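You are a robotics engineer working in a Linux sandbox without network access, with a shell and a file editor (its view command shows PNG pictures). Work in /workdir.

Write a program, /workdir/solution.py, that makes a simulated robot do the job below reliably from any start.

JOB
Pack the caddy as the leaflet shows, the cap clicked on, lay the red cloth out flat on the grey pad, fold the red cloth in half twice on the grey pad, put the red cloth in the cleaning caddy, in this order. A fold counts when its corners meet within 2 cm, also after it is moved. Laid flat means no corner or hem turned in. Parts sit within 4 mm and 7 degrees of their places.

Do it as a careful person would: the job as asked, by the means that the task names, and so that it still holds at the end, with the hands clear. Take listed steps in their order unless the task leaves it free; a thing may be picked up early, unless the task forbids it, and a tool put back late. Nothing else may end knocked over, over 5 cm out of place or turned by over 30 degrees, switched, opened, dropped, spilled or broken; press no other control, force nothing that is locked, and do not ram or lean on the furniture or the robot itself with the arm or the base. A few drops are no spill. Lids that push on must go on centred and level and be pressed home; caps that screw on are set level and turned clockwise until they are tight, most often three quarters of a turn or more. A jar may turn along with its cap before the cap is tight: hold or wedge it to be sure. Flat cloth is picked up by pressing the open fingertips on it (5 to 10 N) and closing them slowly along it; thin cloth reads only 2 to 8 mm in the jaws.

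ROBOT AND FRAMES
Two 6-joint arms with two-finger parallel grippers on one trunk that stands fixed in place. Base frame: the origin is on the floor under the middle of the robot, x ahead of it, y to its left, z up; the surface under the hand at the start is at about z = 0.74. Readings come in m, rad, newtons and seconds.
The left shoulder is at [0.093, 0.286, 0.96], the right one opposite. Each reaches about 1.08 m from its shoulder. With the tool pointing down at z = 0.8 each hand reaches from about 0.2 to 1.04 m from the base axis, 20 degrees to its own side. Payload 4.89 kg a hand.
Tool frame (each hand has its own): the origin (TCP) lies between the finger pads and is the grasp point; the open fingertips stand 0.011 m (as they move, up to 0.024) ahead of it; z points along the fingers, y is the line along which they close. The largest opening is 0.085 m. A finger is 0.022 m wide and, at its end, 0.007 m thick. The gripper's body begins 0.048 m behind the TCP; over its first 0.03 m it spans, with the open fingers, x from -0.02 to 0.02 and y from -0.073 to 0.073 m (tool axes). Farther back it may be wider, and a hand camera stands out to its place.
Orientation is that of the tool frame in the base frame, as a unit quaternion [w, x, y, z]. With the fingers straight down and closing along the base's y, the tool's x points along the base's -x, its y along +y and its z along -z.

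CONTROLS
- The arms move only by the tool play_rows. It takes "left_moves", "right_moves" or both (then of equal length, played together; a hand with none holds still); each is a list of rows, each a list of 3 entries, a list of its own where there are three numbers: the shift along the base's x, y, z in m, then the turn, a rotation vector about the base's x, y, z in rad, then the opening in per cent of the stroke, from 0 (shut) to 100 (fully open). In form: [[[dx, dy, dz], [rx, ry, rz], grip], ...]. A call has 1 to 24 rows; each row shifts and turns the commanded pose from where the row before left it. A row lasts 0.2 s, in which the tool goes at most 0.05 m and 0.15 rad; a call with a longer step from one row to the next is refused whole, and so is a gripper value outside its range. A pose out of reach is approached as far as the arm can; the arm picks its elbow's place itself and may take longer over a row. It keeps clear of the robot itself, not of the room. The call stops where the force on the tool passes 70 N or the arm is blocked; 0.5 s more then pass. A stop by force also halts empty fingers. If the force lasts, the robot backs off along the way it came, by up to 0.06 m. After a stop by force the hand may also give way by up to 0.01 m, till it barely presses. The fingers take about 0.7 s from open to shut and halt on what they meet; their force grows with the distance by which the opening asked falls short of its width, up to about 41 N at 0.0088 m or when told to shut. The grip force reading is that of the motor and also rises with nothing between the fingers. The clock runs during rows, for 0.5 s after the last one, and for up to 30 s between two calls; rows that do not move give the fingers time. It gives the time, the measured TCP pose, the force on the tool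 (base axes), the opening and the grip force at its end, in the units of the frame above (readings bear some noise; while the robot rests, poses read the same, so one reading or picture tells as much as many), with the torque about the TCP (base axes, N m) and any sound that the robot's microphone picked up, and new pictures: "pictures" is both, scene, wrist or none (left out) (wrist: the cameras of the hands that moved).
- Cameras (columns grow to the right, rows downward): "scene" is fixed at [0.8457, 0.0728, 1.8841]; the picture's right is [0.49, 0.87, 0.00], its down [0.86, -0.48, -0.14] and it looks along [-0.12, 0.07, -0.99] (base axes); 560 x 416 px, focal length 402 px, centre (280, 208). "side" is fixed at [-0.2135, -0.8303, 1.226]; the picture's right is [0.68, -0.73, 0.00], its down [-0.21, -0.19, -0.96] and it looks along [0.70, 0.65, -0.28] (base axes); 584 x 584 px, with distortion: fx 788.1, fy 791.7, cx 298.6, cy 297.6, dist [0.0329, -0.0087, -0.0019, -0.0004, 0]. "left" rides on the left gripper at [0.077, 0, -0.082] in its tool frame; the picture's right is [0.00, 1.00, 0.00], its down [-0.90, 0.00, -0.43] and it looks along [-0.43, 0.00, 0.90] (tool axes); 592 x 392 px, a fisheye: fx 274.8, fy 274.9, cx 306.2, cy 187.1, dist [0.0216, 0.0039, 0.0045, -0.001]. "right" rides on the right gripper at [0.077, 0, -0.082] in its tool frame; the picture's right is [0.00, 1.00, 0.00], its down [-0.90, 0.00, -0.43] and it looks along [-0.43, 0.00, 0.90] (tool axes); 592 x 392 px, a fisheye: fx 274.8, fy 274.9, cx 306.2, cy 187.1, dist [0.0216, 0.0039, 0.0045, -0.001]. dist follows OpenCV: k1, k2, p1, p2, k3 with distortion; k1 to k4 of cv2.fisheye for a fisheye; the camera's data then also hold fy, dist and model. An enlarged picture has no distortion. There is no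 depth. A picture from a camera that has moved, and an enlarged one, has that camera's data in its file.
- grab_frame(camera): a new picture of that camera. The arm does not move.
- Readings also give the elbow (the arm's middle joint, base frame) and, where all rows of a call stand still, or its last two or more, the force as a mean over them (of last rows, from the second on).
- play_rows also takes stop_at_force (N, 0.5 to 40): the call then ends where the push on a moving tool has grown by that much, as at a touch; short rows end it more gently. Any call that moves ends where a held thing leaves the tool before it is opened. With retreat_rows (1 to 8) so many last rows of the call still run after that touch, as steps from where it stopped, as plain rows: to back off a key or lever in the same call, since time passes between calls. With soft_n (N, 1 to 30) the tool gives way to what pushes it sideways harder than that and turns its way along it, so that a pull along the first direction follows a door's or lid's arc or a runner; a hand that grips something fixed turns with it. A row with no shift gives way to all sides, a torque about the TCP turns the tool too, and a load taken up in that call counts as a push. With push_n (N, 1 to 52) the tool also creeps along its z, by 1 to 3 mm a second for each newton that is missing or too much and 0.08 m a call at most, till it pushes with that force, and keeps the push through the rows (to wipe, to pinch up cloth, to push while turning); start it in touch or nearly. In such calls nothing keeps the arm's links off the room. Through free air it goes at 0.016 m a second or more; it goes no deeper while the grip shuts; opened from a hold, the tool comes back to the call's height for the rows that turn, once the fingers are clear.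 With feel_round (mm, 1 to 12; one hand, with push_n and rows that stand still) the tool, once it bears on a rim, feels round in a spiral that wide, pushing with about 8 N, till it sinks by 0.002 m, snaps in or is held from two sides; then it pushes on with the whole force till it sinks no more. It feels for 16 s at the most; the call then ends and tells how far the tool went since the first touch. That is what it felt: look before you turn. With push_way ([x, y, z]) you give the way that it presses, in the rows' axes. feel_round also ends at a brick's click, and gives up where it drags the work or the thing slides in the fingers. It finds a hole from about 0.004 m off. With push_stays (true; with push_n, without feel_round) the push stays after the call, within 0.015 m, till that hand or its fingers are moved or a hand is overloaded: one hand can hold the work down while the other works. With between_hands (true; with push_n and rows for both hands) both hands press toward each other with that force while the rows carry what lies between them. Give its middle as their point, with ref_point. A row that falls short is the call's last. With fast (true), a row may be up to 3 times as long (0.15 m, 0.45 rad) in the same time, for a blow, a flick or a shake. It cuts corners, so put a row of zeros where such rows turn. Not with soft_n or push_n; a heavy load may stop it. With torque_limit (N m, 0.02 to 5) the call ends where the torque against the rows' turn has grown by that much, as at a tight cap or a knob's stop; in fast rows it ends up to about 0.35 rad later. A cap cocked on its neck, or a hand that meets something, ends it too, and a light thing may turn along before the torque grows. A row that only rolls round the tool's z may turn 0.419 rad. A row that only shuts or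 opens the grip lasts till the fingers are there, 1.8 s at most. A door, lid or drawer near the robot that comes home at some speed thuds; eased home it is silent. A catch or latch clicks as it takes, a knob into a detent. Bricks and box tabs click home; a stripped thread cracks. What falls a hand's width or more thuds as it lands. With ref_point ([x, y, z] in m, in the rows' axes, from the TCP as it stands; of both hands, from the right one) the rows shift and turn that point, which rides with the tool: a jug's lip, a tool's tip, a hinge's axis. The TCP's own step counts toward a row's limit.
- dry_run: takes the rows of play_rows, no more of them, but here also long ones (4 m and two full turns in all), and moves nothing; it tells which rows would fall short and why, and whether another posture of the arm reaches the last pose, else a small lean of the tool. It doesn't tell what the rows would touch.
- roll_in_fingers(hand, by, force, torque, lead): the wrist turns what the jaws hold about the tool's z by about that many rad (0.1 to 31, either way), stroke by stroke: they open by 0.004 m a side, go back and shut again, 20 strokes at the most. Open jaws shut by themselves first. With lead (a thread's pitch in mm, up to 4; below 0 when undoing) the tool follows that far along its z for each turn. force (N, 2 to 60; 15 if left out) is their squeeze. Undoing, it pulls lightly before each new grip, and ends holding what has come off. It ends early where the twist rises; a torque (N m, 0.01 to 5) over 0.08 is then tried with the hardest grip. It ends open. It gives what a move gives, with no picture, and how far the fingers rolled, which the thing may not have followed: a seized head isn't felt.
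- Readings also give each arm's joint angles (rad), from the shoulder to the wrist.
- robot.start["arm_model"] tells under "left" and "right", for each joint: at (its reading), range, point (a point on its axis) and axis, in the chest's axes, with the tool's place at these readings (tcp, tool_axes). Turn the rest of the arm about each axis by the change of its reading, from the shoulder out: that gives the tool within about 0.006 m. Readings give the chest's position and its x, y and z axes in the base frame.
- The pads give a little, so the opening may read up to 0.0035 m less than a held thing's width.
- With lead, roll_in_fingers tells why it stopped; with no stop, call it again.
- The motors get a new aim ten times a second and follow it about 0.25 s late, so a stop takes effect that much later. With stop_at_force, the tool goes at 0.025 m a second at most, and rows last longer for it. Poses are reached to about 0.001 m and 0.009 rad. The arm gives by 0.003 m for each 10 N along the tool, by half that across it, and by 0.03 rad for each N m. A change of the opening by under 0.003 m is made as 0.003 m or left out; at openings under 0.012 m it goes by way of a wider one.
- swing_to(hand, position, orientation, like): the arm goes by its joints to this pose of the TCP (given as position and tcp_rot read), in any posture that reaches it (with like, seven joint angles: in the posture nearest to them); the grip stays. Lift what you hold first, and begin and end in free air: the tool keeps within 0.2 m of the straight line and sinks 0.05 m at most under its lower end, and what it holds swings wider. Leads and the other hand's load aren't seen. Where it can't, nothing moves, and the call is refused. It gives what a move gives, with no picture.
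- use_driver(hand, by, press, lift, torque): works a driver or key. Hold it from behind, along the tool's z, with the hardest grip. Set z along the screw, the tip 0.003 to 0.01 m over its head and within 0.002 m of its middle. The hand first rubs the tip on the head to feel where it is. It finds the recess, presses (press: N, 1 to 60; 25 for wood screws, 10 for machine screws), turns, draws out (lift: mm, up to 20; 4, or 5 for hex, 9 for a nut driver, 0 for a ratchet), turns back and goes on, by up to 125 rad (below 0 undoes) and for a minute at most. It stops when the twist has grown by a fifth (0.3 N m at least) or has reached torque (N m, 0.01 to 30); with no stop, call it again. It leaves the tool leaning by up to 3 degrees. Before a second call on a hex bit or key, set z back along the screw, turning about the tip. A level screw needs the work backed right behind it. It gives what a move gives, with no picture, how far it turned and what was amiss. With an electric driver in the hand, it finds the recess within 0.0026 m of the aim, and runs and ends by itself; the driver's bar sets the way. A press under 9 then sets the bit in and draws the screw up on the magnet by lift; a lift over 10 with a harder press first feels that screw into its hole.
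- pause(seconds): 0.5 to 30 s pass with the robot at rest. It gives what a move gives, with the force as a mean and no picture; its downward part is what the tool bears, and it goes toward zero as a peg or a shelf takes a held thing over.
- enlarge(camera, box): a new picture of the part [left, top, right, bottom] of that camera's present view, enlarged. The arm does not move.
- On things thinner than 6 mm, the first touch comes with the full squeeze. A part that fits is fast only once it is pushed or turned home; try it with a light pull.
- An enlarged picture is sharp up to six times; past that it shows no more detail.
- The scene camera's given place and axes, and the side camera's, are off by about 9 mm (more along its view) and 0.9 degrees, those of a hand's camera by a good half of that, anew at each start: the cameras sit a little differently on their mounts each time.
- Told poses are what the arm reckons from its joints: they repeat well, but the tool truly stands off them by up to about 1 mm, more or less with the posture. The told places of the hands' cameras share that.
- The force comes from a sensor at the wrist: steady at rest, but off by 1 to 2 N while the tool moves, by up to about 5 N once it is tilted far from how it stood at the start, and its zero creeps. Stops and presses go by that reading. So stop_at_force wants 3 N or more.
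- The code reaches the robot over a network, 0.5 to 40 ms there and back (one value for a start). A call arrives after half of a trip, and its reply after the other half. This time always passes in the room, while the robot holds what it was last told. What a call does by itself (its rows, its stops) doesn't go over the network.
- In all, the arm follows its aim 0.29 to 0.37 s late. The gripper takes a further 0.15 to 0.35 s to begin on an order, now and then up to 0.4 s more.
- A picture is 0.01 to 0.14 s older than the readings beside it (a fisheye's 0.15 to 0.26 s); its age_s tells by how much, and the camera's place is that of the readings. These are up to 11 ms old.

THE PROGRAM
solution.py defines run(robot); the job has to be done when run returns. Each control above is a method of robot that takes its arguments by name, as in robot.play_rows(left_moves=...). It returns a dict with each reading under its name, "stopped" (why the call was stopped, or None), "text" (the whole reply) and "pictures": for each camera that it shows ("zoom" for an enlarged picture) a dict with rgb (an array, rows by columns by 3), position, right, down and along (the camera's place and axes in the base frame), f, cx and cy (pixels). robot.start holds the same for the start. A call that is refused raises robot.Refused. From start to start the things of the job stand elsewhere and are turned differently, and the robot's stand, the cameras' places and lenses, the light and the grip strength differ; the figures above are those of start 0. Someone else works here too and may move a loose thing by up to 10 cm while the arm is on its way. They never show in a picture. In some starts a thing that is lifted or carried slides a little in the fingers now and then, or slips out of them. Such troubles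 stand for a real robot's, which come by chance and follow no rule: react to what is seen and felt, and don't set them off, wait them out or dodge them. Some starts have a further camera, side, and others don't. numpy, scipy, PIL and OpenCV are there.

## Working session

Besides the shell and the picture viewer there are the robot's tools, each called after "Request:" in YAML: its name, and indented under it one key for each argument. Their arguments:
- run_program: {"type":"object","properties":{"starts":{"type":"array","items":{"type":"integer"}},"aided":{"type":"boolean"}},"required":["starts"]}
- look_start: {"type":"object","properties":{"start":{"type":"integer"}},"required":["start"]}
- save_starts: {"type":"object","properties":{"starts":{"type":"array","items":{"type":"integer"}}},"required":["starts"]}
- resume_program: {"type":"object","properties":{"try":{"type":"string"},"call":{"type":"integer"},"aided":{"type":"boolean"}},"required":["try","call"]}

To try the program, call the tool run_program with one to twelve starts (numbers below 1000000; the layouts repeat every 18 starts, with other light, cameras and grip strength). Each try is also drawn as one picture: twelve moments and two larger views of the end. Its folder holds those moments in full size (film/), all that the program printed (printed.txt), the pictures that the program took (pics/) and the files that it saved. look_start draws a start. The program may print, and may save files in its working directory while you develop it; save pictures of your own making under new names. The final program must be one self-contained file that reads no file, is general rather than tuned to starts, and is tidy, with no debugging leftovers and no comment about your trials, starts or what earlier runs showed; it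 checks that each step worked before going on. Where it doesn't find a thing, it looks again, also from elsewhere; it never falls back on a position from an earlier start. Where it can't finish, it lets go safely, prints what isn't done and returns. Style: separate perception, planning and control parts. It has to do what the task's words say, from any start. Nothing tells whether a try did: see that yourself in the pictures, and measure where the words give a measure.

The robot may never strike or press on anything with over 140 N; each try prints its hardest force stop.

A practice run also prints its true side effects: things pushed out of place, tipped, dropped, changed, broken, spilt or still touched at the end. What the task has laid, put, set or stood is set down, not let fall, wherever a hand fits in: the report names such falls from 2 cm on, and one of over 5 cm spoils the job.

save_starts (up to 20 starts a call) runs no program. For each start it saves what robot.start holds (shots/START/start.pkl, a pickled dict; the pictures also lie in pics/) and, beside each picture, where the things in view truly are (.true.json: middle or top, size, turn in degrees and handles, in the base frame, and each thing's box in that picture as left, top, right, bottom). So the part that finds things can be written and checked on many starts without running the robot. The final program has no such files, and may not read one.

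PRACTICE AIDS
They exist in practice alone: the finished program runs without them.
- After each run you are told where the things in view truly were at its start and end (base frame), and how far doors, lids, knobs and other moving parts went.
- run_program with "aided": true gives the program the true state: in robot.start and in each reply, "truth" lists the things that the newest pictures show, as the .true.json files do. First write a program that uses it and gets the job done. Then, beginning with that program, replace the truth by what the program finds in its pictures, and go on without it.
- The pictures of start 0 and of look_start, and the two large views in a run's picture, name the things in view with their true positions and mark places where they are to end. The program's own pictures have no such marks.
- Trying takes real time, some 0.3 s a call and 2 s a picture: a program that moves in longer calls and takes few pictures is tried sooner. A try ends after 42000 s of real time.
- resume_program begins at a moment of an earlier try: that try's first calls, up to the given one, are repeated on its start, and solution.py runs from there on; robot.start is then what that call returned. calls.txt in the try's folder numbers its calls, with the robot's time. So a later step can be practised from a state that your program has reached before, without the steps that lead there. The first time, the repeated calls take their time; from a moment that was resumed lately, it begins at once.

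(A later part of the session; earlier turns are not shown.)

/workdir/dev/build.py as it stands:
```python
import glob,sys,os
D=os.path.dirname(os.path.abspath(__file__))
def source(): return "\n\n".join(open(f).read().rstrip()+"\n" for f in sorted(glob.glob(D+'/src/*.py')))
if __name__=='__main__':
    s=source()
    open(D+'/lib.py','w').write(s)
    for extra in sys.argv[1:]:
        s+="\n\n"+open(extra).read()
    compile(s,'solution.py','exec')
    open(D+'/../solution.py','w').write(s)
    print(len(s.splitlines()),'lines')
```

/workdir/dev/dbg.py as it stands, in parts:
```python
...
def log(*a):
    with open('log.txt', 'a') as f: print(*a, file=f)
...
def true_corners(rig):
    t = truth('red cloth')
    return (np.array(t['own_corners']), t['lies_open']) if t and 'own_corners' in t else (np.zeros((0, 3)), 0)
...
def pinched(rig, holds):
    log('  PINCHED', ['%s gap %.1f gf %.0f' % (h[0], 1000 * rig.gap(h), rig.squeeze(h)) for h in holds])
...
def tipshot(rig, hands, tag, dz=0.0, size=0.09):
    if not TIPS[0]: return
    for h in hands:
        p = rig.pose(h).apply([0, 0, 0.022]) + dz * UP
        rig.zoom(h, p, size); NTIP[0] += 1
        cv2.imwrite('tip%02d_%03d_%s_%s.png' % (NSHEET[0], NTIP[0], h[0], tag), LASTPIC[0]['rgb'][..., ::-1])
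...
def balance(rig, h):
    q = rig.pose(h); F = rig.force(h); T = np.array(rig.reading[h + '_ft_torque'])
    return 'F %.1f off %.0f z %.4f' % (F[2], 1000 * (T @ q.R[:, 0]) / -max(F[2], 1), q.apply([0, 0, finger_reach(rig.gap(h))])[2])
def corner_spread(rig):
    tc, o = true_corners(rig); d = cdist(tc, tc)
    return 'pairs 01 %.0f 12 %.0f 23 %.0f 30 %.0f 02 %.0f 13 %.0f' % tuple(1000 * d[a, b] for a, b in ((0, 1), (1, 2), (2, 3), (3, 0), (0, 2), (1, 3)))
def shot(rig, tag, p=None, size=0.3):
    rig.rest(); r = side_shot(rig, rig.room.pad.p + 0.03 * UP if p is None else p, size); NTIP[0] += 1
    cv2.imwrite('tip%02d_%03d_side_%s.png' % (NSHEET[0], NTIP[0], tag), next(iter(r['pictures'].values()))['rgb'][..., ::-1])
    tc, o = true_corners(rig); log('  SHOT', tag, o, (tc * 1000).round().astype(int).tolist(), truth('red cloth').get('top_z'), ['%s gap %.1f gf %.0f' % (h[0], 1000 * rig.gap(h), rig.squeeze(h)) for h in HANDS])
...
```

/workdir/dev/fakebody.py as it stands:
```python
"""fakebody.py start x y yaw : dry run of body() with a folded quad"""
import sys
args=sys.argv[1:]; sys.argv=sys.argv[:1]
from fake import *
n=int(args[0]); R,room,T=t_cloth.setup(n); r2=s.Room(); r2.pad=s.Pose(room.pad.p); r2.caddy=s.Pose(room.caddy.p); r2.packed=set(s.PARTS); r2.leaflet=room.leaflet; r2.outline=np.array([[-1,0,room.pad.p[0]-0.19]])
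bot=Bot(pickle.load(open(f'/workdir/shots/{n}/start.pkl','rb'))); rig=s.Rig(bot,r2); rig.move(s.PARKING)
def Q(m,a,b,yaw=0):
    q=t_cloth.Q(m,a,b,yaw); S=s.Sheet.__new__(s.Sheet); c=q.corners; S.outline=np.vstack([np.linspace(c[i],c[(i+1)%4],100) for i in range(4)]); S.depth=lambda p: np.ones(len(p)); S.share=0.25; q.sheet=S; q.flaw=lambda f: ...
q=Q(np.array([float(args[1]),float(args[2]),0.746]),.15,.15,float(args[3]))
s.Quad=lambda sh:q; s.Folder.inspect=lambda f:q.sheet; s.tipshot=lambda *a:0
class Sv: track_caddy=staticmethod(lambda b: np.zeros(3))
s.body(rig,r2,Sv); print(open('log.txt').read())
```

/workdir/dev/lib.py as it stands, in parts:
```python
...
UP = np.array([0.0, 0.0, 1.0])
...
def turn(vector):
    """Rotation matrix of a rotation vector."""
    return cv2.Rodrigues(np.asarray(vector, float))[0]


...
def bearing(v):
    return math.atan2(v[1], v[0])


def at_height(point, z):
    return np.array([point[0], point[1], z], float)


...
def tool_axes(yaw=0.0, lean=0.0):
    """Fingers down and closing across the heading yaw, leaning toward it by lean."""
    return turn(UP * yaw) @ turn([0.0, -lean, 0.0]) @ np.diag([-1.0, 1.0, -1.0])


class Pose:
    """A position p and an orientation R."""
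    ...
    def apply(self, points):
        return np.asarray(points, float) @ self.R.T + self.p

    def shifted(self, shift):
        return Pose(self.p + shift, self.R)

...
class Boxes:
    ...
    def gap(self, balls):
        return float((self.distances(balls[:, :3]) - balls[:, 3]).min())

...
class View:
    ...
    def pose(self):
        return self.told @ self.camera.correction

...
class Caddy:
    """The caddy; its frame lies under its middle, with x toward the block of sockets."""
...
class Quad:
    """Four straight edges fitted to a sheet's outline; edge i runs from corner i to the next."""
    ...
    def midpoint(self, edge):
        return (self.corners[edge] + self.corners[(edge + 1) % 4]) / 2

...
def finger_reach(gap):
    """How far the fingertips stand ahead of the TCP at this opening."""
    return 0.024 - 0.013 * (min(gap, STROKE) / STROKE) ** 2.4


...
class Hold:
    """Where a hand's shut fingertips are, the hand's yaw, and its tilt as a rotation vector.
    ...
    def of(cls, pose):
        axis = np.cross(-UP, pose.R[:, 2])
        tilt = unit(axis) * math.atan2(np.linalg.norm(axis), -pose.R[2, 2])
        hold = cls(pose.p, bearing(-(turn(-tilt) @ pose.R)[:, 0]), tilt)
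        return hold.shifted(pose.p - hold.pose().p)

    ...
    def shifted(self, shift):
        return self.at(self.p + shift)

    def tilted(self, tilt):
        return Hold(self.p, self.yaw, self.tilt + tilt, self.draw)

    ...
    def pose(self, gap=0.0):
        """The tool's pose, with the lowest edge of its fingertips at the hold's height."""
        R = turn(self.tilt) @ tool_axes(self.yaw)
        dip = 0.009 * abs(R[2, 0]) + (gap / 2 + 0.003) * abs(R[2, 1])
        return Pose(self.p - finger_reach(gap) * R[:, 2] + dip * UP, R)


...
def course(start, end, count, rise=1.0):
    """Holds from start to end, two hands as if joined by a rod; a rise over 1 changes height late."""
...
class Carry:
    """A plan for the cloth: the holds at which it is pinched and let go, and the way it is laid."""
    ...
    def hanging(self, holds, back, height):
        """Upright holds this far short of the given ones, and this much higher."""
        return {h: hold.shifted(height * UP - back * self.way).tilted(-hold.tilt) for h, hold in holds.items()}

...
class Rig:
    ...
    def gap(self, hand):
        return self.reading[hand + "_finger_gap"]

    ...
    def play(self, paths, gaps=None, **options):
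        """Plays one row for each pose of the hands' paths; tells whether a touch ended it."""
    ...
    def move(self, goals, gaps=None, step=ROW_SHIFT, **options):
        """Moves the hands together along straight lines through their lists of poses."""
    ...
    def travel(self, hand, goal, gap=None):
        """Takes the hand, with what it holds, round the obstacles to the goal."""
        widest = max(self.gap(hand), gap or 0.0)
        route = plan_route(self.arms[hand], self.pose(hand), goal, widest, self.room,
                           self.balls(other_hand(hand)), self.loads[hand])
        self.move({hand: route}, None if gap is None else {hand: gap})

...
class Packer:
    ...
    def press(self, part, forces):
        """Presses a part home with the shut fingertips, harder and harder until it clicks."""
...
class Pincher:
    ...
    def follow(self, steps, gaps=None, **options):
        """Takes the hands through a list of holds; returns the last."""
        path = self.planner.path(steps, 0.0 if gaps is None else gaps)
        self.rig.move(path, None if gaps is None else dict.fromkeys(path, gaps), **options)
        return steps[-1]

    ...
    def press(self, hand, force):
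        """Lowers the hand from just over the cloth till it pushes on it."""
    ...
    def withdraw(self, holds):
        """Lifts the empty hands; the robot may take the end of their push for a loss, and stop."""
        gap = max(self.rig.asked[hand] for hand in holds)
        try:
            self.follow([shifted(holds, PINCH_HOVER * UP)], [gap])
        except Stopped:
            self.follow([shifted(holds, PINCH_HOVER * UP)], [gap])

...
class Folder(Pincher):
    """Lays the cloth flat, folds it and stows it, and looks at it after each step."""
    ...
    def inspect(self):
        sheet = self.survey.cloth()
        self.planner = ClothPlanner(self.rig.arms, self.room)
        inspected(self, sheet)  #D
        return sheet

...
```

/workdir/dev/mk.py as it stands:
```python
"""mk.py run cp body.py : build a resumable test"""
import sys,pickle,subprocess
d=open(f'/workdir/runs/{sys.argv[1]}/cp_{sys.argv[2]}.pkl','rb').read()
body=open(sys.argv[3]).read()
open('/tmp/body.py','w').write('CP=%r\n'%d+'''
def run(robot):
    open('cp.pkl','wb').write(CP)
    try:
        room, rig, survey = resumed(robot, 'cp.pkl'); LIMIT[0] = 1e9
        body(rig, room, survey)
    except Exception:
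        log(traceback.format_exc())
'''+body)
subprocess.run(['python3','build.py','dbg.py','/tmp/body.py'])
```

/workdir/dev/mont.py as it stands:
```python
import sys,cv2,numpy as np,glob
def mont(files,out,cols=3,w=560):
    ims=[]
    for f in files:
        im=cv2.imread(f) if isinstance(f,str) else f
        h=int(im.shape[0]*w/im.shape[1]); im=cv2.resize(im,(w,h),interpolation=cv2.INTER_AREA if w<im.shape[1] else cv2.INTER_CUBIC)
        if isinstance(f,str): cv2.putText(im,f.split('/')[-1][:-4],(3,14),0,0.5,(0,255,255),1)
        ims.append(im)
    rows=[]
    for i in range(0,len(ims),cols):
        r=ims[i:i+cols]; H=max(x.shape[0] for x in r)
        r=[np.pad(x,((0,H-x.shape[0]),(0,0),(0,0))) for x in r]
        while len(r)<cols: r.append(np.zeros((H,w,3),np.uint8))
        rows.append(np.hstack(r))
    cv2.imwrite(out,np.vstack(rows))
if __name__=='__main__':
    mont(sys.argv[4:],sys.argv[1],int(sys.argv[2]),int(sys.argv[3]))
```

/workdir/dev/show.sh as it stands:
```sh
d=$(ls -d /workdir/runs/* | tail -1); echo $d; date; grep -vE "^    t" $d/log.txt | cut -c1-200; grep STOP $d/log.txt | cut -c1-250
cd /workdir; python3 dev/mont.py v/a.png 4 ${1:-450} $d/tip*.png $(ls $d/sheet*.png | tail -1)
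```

View /workdir/v/a.png

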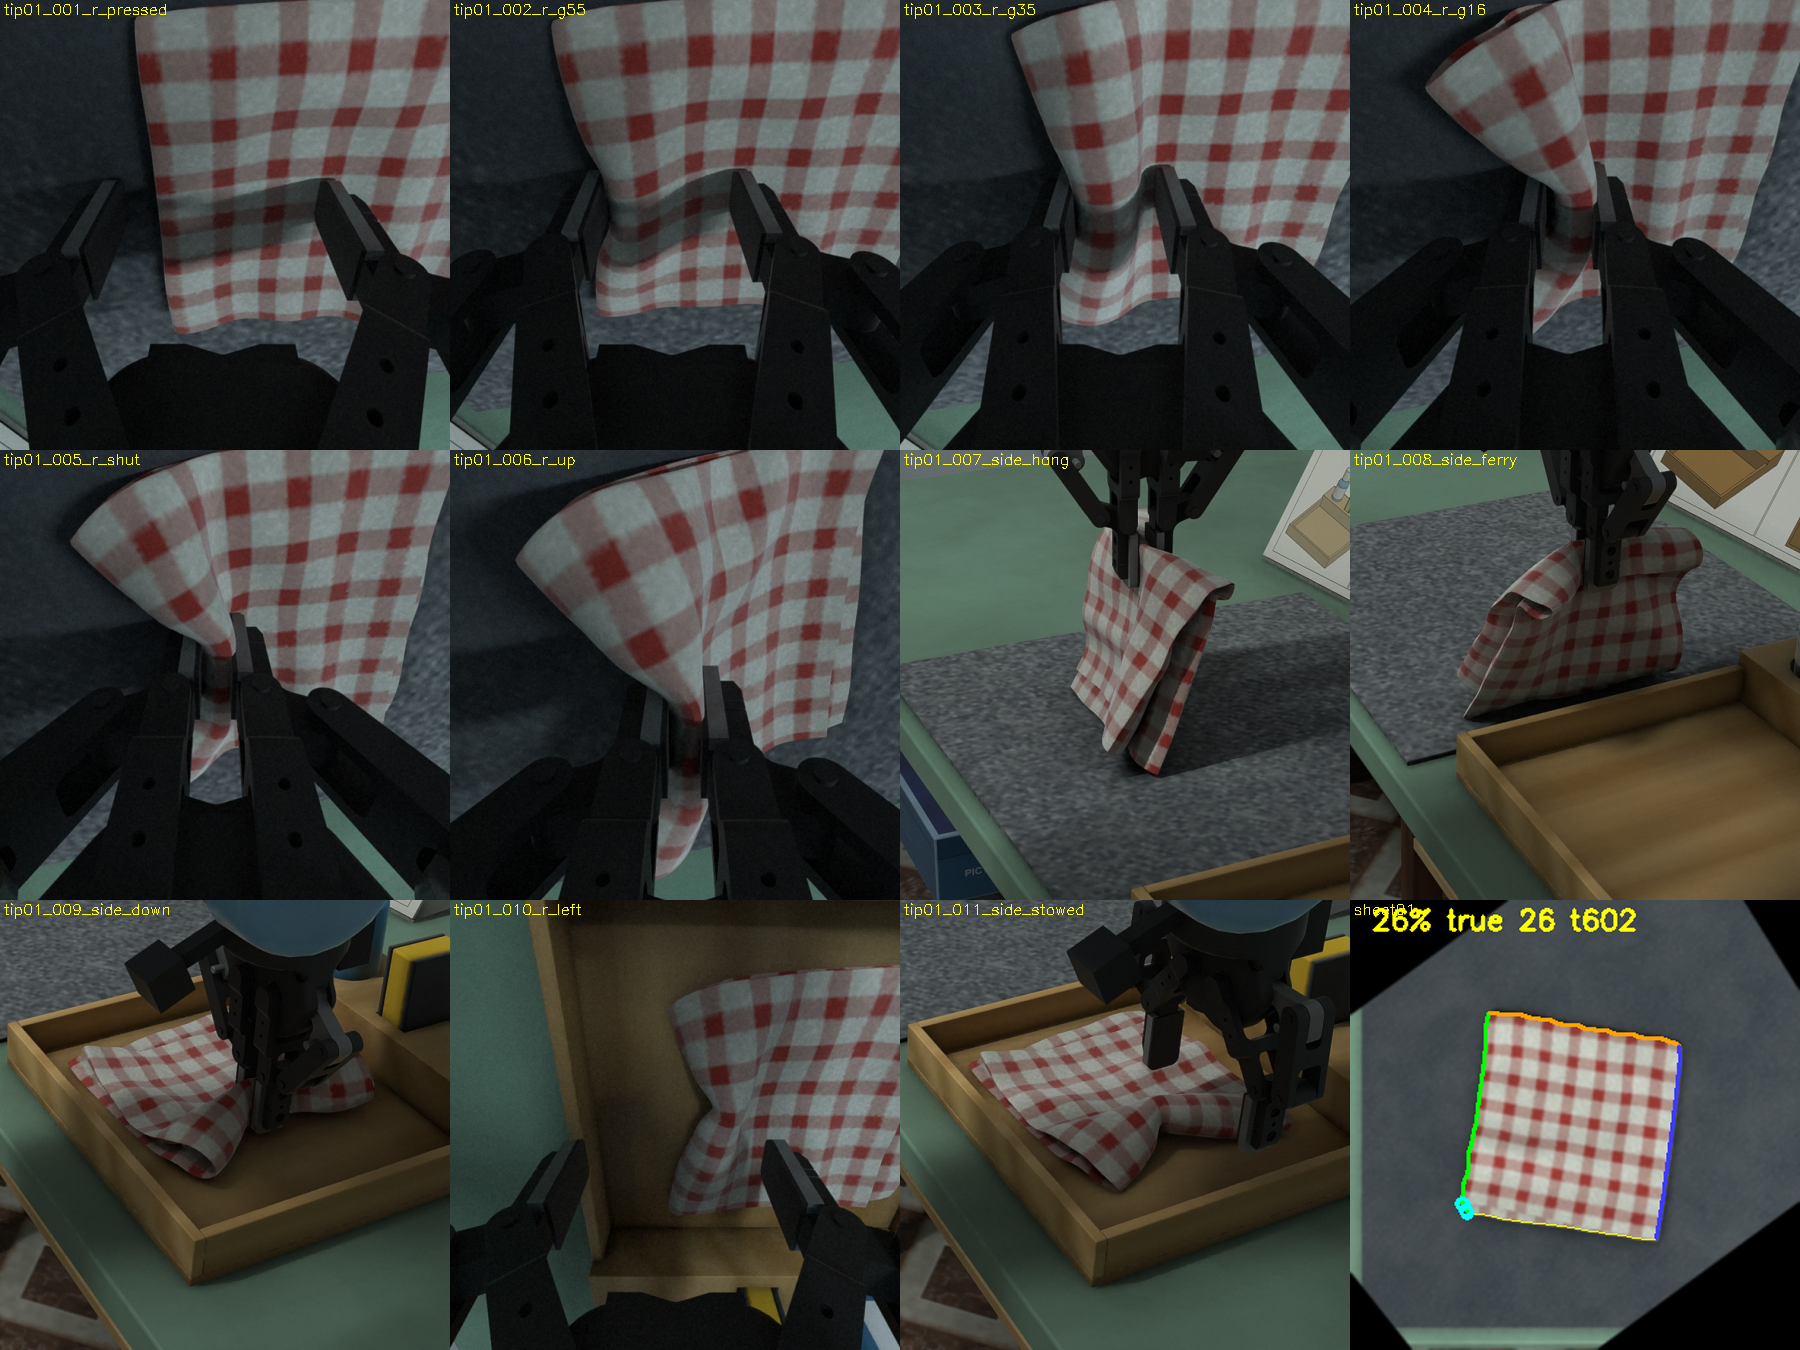

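```bash
cd /workdir/dev; cat > b_p.py <<'EOF'
X = dict(bite=0.072, gap=0.084, step=0.0026, most=0.12, force=10.0, stroke=0.012)
def rel(rig, tag, out):
    tc, o = true_corners(rig); p = rig.pose('right').apply([0, 0, 0.024]); side = np.cross(UP, out)
    log('  REL', tag, (1000 * (tc - p) @ np.array([out, side, UP]).T).round().astype(int).tolist() if len(tc) else '', 'gap %.1f' % (1000 * rig.gap('right')))
def body(rig, room, survey):
    f = Folder(rig, room, survey)
    quad = Quad(f.inspect()); spine = 0; pl = f.planner; caddy = room.caddy
    out, mid = quad.outs[spine], quad.midpoint(spine); side = np.cross(UP, out)
    log('X', X, mid, out)
    anchor = at_height(mid - X['bite'] * out, room.pad.p[2] + X['step'])
    def at(gap, rise=0.0):
        R = turn(min(math.asin(X['step'] / (gap + 0.007)), X['most']) * side) @ tool_axes(bearing(out) + math.pi / 2)
        c = R[:, 1] * np.sign(R[:, 1] @ out)
        return Pose(anchor + gap / 2 * c - finger_reach(gap) * R[:, 2] + rise * UP, R)
    g = X['gap']
    rig.travel('right', at(g, 0.04), g)
    rig.move({'right': at(g, 0.005)}, step=0.01, stop_at_force=5.0)
    f.press('right', X['force']); sink = rig.pose('right').p[2] - at(g).p[2]; log('  sink %.4f' % sink)
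    for a, b in ((g, 0.045), (0.045, 0.016)):
        gaps = np.linspace(a, b, 9)[1:]
        rig.play({'right': [at(q, sink - 0.0003) for i, q in enumerate(gaps)]}, {'right': gaps})
        tipshot(rig, ['right'], 'g%.0f' % (1000 * b), 0.015, 0.2); log('  ', balance(rig, 'right'), rig.gap('right'), (1000 * true_corners(rig)[0]).round().tolist())
    rig.play({'right': [at(0.009, sink)] * 8}, {'right': 0.0}); pinched(rig, ['right'])
    tipshot(rig, ['right'], 'shut', 0.015, 0.2); rel(rig, 'shut', out); log((1000 * true_corners(rig)[0]).round().tolist())
    second = Hold.of(rig.pose('right')); way = -caddy.R[:, 1]
    hang = {'right': second.shifted(0.135 * UP - 0.06 * out).tilted(-second.tilt)}
    f.carry(course({'right': second}, hang, 12, 0.7)); shot(rig, 'hang', rig.pose('right').p - 0.08 * UP); rel(rig, 'hang', out)
    end = {'right': Hold(caddy.apply(Caddy.TRAY_MIDDLE) + 0.022 * way + 0.005 * UP, bearing(way) + math.pi / 2)}
    carry = Carry(0, {'right': second}, end, way)
    holds = f.carry(course(hang, carry.hanging(end, 0.17, 0.125), 12))
    shot(rig, "ferry", rig.pose("right").p - 0.08 * UP); rel(rig, 'ferry', way)
    low, inside = carry.hanging(end, 0.145, 0.085), carry.hanging(end, 0.06, 0.04)
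    holds = f.carry(course(holds, low, 4) + course(low, inside, 8) + course(inside, end, 7))
    shot(rig, "down", room.caddy.apply(Caddy.TRAY_MIDDLE)); rel(rig, 'down', way)
    f.press('right', 3.0); holds = {'right': Hold.of(rig.pose('right'))}
    gaps = np.linspace(0.016, 0.078, 10)
    holds = f.follow([shifted(holds, (q - 0.009) / 2 * way) for q in gaps], gaps)
    shot(rig, "opened", room.caddy.apply(Caddy.TRAY_MIDDLE)); log(balance(rig, 'right'), corner_spread(rig))
    holds = f.follow(course(holds, shifted(holds, -X['stroke'] * way), 4), [0.078] * 4)
    f.withdraw(holds)
    f.inspect(); shot(rig, "stowed", room.caddy.apply(Caddy.TRAY_MIDDLE))
    log("STOWED", corner_spread(rig))
EOF
python3 mk.py 031_start9 fold2 b_p.py; python3 fakebody.py 9 0.752 -0.018 -0.16 | cut -c1-150 | tail -12
```

```text
3083 lines
Traceback (most recent call last):
  File "/workdir/dev/fakebody.py", line 12, in <module>
    s.body(rig,r2,Sv); print(open('log.txt').read())
    ~~~~~~^^^^^^^^^^^
  File "/workdir/solution.py", line 3078, in body
    holds = f.follow([shifted(holds, (q - 0.009) / 2 * way) for q in gaps], gaps)
  File "/workdir/solution.py", line 2576, in follow
    path = self.planner.path(steps, 0.0 if gaps is None else gaps)
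  File "/workdir/solution.py", line 1916, in path
    poses = [self.poses(holds, gap) for holds, gap in zip(steps, np.broadcast_to(gaps, len(steps)))]
             ~~~~~~~~~~^^^^^^^^^^^^
  File "/workdir/solution.py", line 1912, in poses
    raise Trouble("the hands have no room to carry the cloth")
solution.Trouble: the hands have no room to carry the cloth
```

Request:
resume_program:
  try: "031_start9"
  call: 315
  aided: true

```text
start 9: the program ran to its end; ended at 642 s after 31 calls; force stops 0; side effects: cd cloth is still touched; picture: runs/038_start9/film.png
truly, at the start (base frame, m): mister bottle middle [0.864, 0.343, 0.803], turned -60.0 degrees; felt eraser middle [0.842, 0.197, 0.782], turned 113.0 degrees; dusting brush middle [0.662, 0.276, 0.748], turned -7.0 degrees; mister cap middle [1.002, 0.327, 0.756], turned -127.0 degrees; red cloth middle [0.768, 0.305, 0.764], its own corners [[0.742, 0.409, 0.749], [0.796, 0.337, 0.746], [0.712, 0.2, 0.741], [0.725, 0.36, 0.756]], 24% lying open; grey pad top [0.78, -0.035, 0.744], turned -90.0 degrees; cleaning caddy top [0.739, -0.345, 0.746], turned -90.0 degrees; cleaning caddy middle [0.77, -0.345, 0.761], turned -90.0 degrees
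truly, at the end (base frame, m): mister bottle middle [0.872, -0.279, 0.811], turned 175.0 degrees; felt eraser middle [0.87, -0.348, 0.79], turned 90.0 degrees; dusting brush middle [0.872, -0.418, 0.816], turned 90.0 degrees; mister cap middle [0.872, -0.279, 0.864], turned -122.0 degrees; red cloth middle [0.732, -0.331, 0.754], its own corners [[0.795, -0.255, 0.747], [0.795, -0.26, 0.749], [0.798, -0.261, 0.749], [0.803, -0.276, 0.755]], 23% lying open; grey pad top [0.78, -0.035, 0.744], turned -90.0 degrees; cleaning caddy top [0.734, -0.347, 0.746], turned -90.0 degrees; cleaning caddy middle [0.766, -0.346, 0.761], turned -90.0 degrees
```

```bash
sh /workdir/dev/show.sh
```

```text
/workdir/runs/038_start9
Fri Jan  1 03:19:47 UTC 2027
overview caddy  heap (array([ 0.7536, -0.019 ,  0.7697]), array([0.0743, 0.0736, 0.03  ]))
SHEET 1  area 0.259 true 0.26 [[694, 66, 745], [689, 63, 745], [687, 62, 746], [694, 65, 754]] hems ['154/149', '149/133', '148/131', '145/116'] t602 real 7
  QUAD [[814, -101], [839, 44], [688, 67], [666, -82]] len [147. 153. 150. 150.] blunt [3. 1. 4. 2.] dents [2. 3. 2. 2.] bulge 2
X {'bite': 0.072, 'gap': 0.084, 'step': 0.0026, 'most': 0.12, 'force': 10.0, 'stroke': 0.012} [ 0.8268 -0.0285  0.7457] [ 0.9859 -0.1674  0.    ]
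  press right F 10.3 off 24 z 0.7451
  sink -0.0004
   F 11.0 off 16 z 0.7458 0.0464 [[696.0, 65.0, 745.0], [691.0, 62.0, 745.0], [690.0, 61.0, 747.0], [697.0, 64.0, 754.0]]
   F 13.7 off 19 z 0.7459 0.0167 [[696.0, 65.0, 745.0], [691.0, 61.0, 745.0], [689.0, 60.0, 746.0], [695.0, 63.0, 754.0]]
  PINCHED ['r gap 11.2 gf 19']
  REL shut [[-78, 69, -1], [-84, 65, -1], [-86, 64, 0], [-80, 68, 7]] gap 11.2
[[695.0, 64.0, 745.0], [689.0, 61.0, 745.0], [687.0, 60.0, 746.0], [693.0, 63.0, 753.0]]
  SHOT hang 0.09 [[708, 44, 760], [696, 43, 763], [695, 54, 768], [687, 56, 779]] 0.902 ['l gap 21.6 gf 0', 'r gap 10.4 gf 18']
  REL hang [[1, 52, -113], [-11, 49, -110], [-14, 60, -105], [-22, 60, -94]] gap 10.4
  SHOT ferry 0.09 [[788, -197, 762], [786, -187, 766], [796, -185, 770], [796, -176, 782]] 0.904 ['l gap 21.6 gf 0', 'r gap 10.4 gf 17']
  REL ferry [[-2, 55, -114], [-12, 53, -110], [-14, 63, -106], [-23, 63, -94]] gap 10.4
  SHOT down 0.23 [[795, -255, 747], [795, -259, 749], [799, -260, 749], [803, -276, 755]] 0.783 ['l gap 21.6 gf 0', 'r gap 10.4 gf 18']
  REL down [[-113, 62, -5], [-109, 62, -3], [-108, 66, -3], [-92, 70, 3]] gap 10.4
  press right F 3.0 off 4 z 0.7520
Traceback (most recent call last):
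  File "solution.py", line 3039, in run
    body(rig, room, survey)
    ~~~~^^^^^^^^^^^^^^^^^^^
  File "solution.py", line 3078, in body
    holds = f.follow([shifted(holds, (q - 0.009) / 2 * way) for q in gaps], gaps)
  File "solution.py", line 2576, in follow
    path = self.planner.path(steps, 0.0 if gaps is None else gaps)
  File "solution.py", line 1916, in path
    poses = [self.poses(holds, gap) for holds, gap in zip(steps, np.broadcast_to(gaps, len(steps)))]
             ~~~~~~~~~~^^^^^^^^^^^^
  File "solution.py", line 1912, in poses
    raise Trouble("the hands have no room to carry the cloth")
<run_path>.Trouble: the hands have no room to carry the cloth
```

View /workdir/v/a.png

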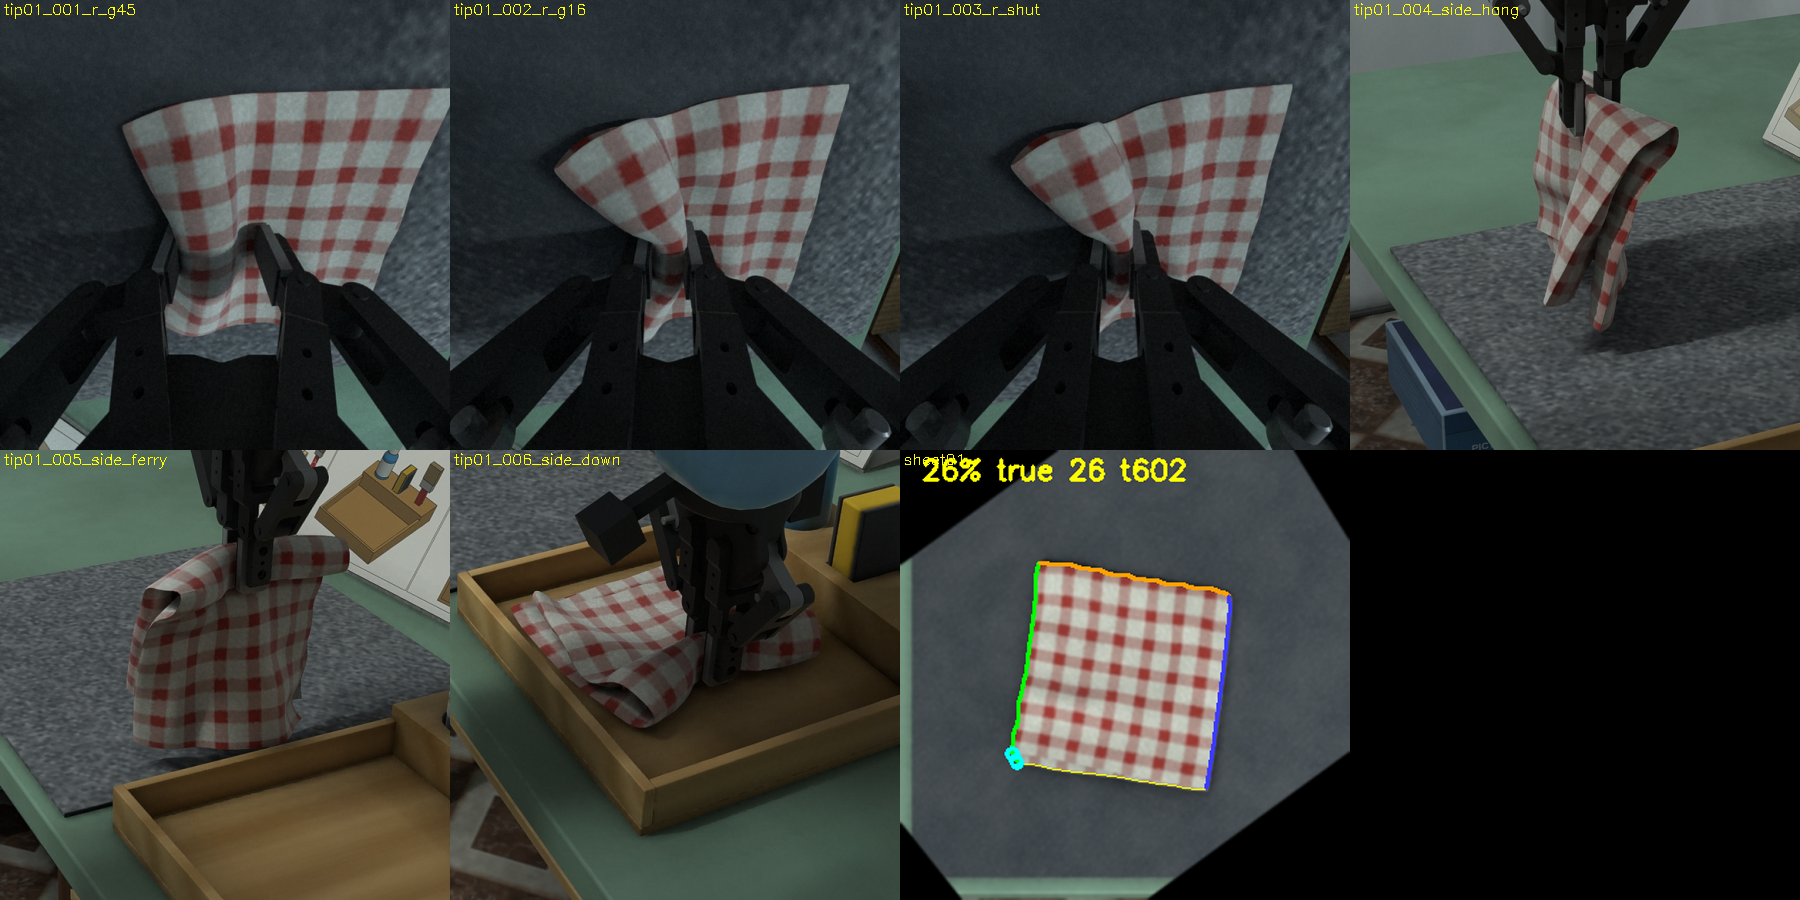

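```bash
cd /workdir/dev; ls; wc -l src/*; cat b_p.py
```

```text
b1.py
b2.py
b3.py
b_a.py
b_p.py
b_s.py
b_x1.py
build.py
c1.py
dbg.py
e1.py
e2.py
e3.py
e4.py
e5.py
e6.py
e7.py
e8.py
ed.py
f1.py
f2.py
fake.py
fakebody.py
grid.py
lib.py
mk.py
mont.py
see.sh
show.sh
src
t
t_bot.py
t_brush.py
t_cal.py
t_cloth.py
t_col.py
t_data.py
t_end.py
t_flat.py
t_heap.py
t_heaps.py
t_held.py
t_hem.py
t_inhand.py
t_inhand2.py
t_lay.py
t_meas.py
t_parts.py
t_plan.py
t_prop.py
t_rake.py
t_sheet.py
tools.py
v_.py
var.py
x_cloth.py
    26 src/00_head.py
   114 src/10_geom.py
   189 src/20_camera.py
   137 src/25_edges.py
   181 src/30_fixtures.py
   257 src/35_parts.py
   182 src/40_cloth.py
   125 src/50_kin.py
   127 src/55_room.py
   173 src/57_grasps.py
   386 src/60_holds.py
   143 src/70_ctl.py
   269 src/72_survey.py
   217 src/75_pack.py
   265 src/80_fold.py
    66 src/90_job.py
  2857 total
X = dict(bite=0.072, gap=0.084, step=0.0026, most=0.12, force=10.0, stroke=0.012)
def rel(rig, tag, out):
    tc, o = true_corners(rig); p = rig.pose('right').apply([0, 0, 0.024]); side = np.cross(UP, out)
    log('  REL', tag, (1000 * (tc - p) @ np.array([out, side, UP]).T).round().astype(int).tolist() if len(tc) else '', 'gap %.1f' % (1000 * rig.gap('right')))
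def body(rig, room, survey):
    f = Folder(rig, room, survey)
    quad = Quad(f.inspect()); spine = 0; pl = f.planner; caddy = room.caddy
    out, mid = quad.outs[spine], quad.midpoint(spine); side = np.cross(UP, out)
    log('X', X, mid, out)
    anchor = at_height(mid - X['bite'] * out, room.pad.p[2] + X['step'])
    def at(gap, rise=0.0):
        R = turn(min(math.asin(X['step'] / (gap + 0.007)), X['most']) * side) @ tool_axes(bearing(out) + math.pi / 2)
        c = R[:, 1] * np.sign(R[:, 1] @ out)
        return Pose(anchor + gap / 2 * c - finger_reach(gap) * R[:, 2] + rise * UP, R)
    g = X['gap']
    rig.travel('right', at(g, 0.04), g)
    rig.move({'right': at(g, 0.005)}, step=0.01, stop_at_force=5.0)
    f.press('right', X['force']); sink = rig.pose('right').p[2] - at(g).p[2]; log('  sink %.4f' % sink)
    for a, b in ((g, 0.045), (0.045, 0.016)):
        gaps = np.linspace(a, b, 9)[1:]
        rig.play({'right': [at(q, sink - 0.0003) for i, q in enumerate(gaps)]}, {'right': gaps})
        tipshot(rig, ['right'], 'g%.0f' % (1000 * b), 0.015, 0.2); log('  ', balance(rig, 'right'), rig.gap('right'), (1000 * true_corners(rig)[0]).round().tolist())
    rig.play({'right': [at(0.009, sink)] * 8}, {'right': 0.0}); pinched(rig, ['right'])
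    tipshot(rig, ['right'], 'shut', 0.015, 0.2); rel(rig, 'shut', out); log((1000 * true_corners(rig)[0]).round().tolist())
    second = Hold.of(rig.pose('right')); way = -caddy.R[:, 1]
    hang = {'right': second.shifted(0.135 * UP - 0.06 * out).tilted(-second.tilt)}
    f.carry(course({'right': second}, hang, 12, 0.7)); shot(rig, 'hang', rig.pose('right').p - 0.08 * UP); rel(rig, 'hang', out)
    end = {'right': Hold(caddy.apply(Caddy.TRAY_MIDDLE) + 0.022 * way + 0.005 * UP, bearing(way) + math.pi / 2)}
    carry = Carry(0, {'right': second}, end, way)
    holds = f.carry(course(hang, carry.hanging(end, 0.17, 0.125), 12))
    shot(rig, "ferry", rig.pose("right").p - 0.08 * UP); rel(rig, 'ferry', way)
    low, inside = carry.hanging(end, 0.145, 0.085), carry.hanging(end, 0.06, 0.04)
    holds = f.carry(course(holds, low, 4) + course(low, inside, 8) + course(inside, end, 7))
    shot(rig, "down", room.caddy.apply(Caddy.TRAY_MIDDLE)); rel(rig, 'down', way)
    f.press('right', 3.0); holds = {'right': Hold.of(rig.pose('right'))}
    gaps = np.linspace(0.016, 0.078, 10)
    holds = f.follow([shifted(holds, (q - 0.009) / 2 * way) for q in gaps], gaps)
    shot(rig, "opened", room.caddy.apply(Caddy.TRAY_MIDDLE)); log(balance(rig, 'right'), corner_spread(rig))
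    holds = f.follow(course(holds, shifted(holds, -X['stroke'] * way), 4), [0.078] * 4)
    f.withdraw(holds)
    f.inspect(); shot(rig, "stowed", room.caddy.apply(Caddy.TRAY_MIDDLE))
    log("STOWED", corner_spread(rig))
```

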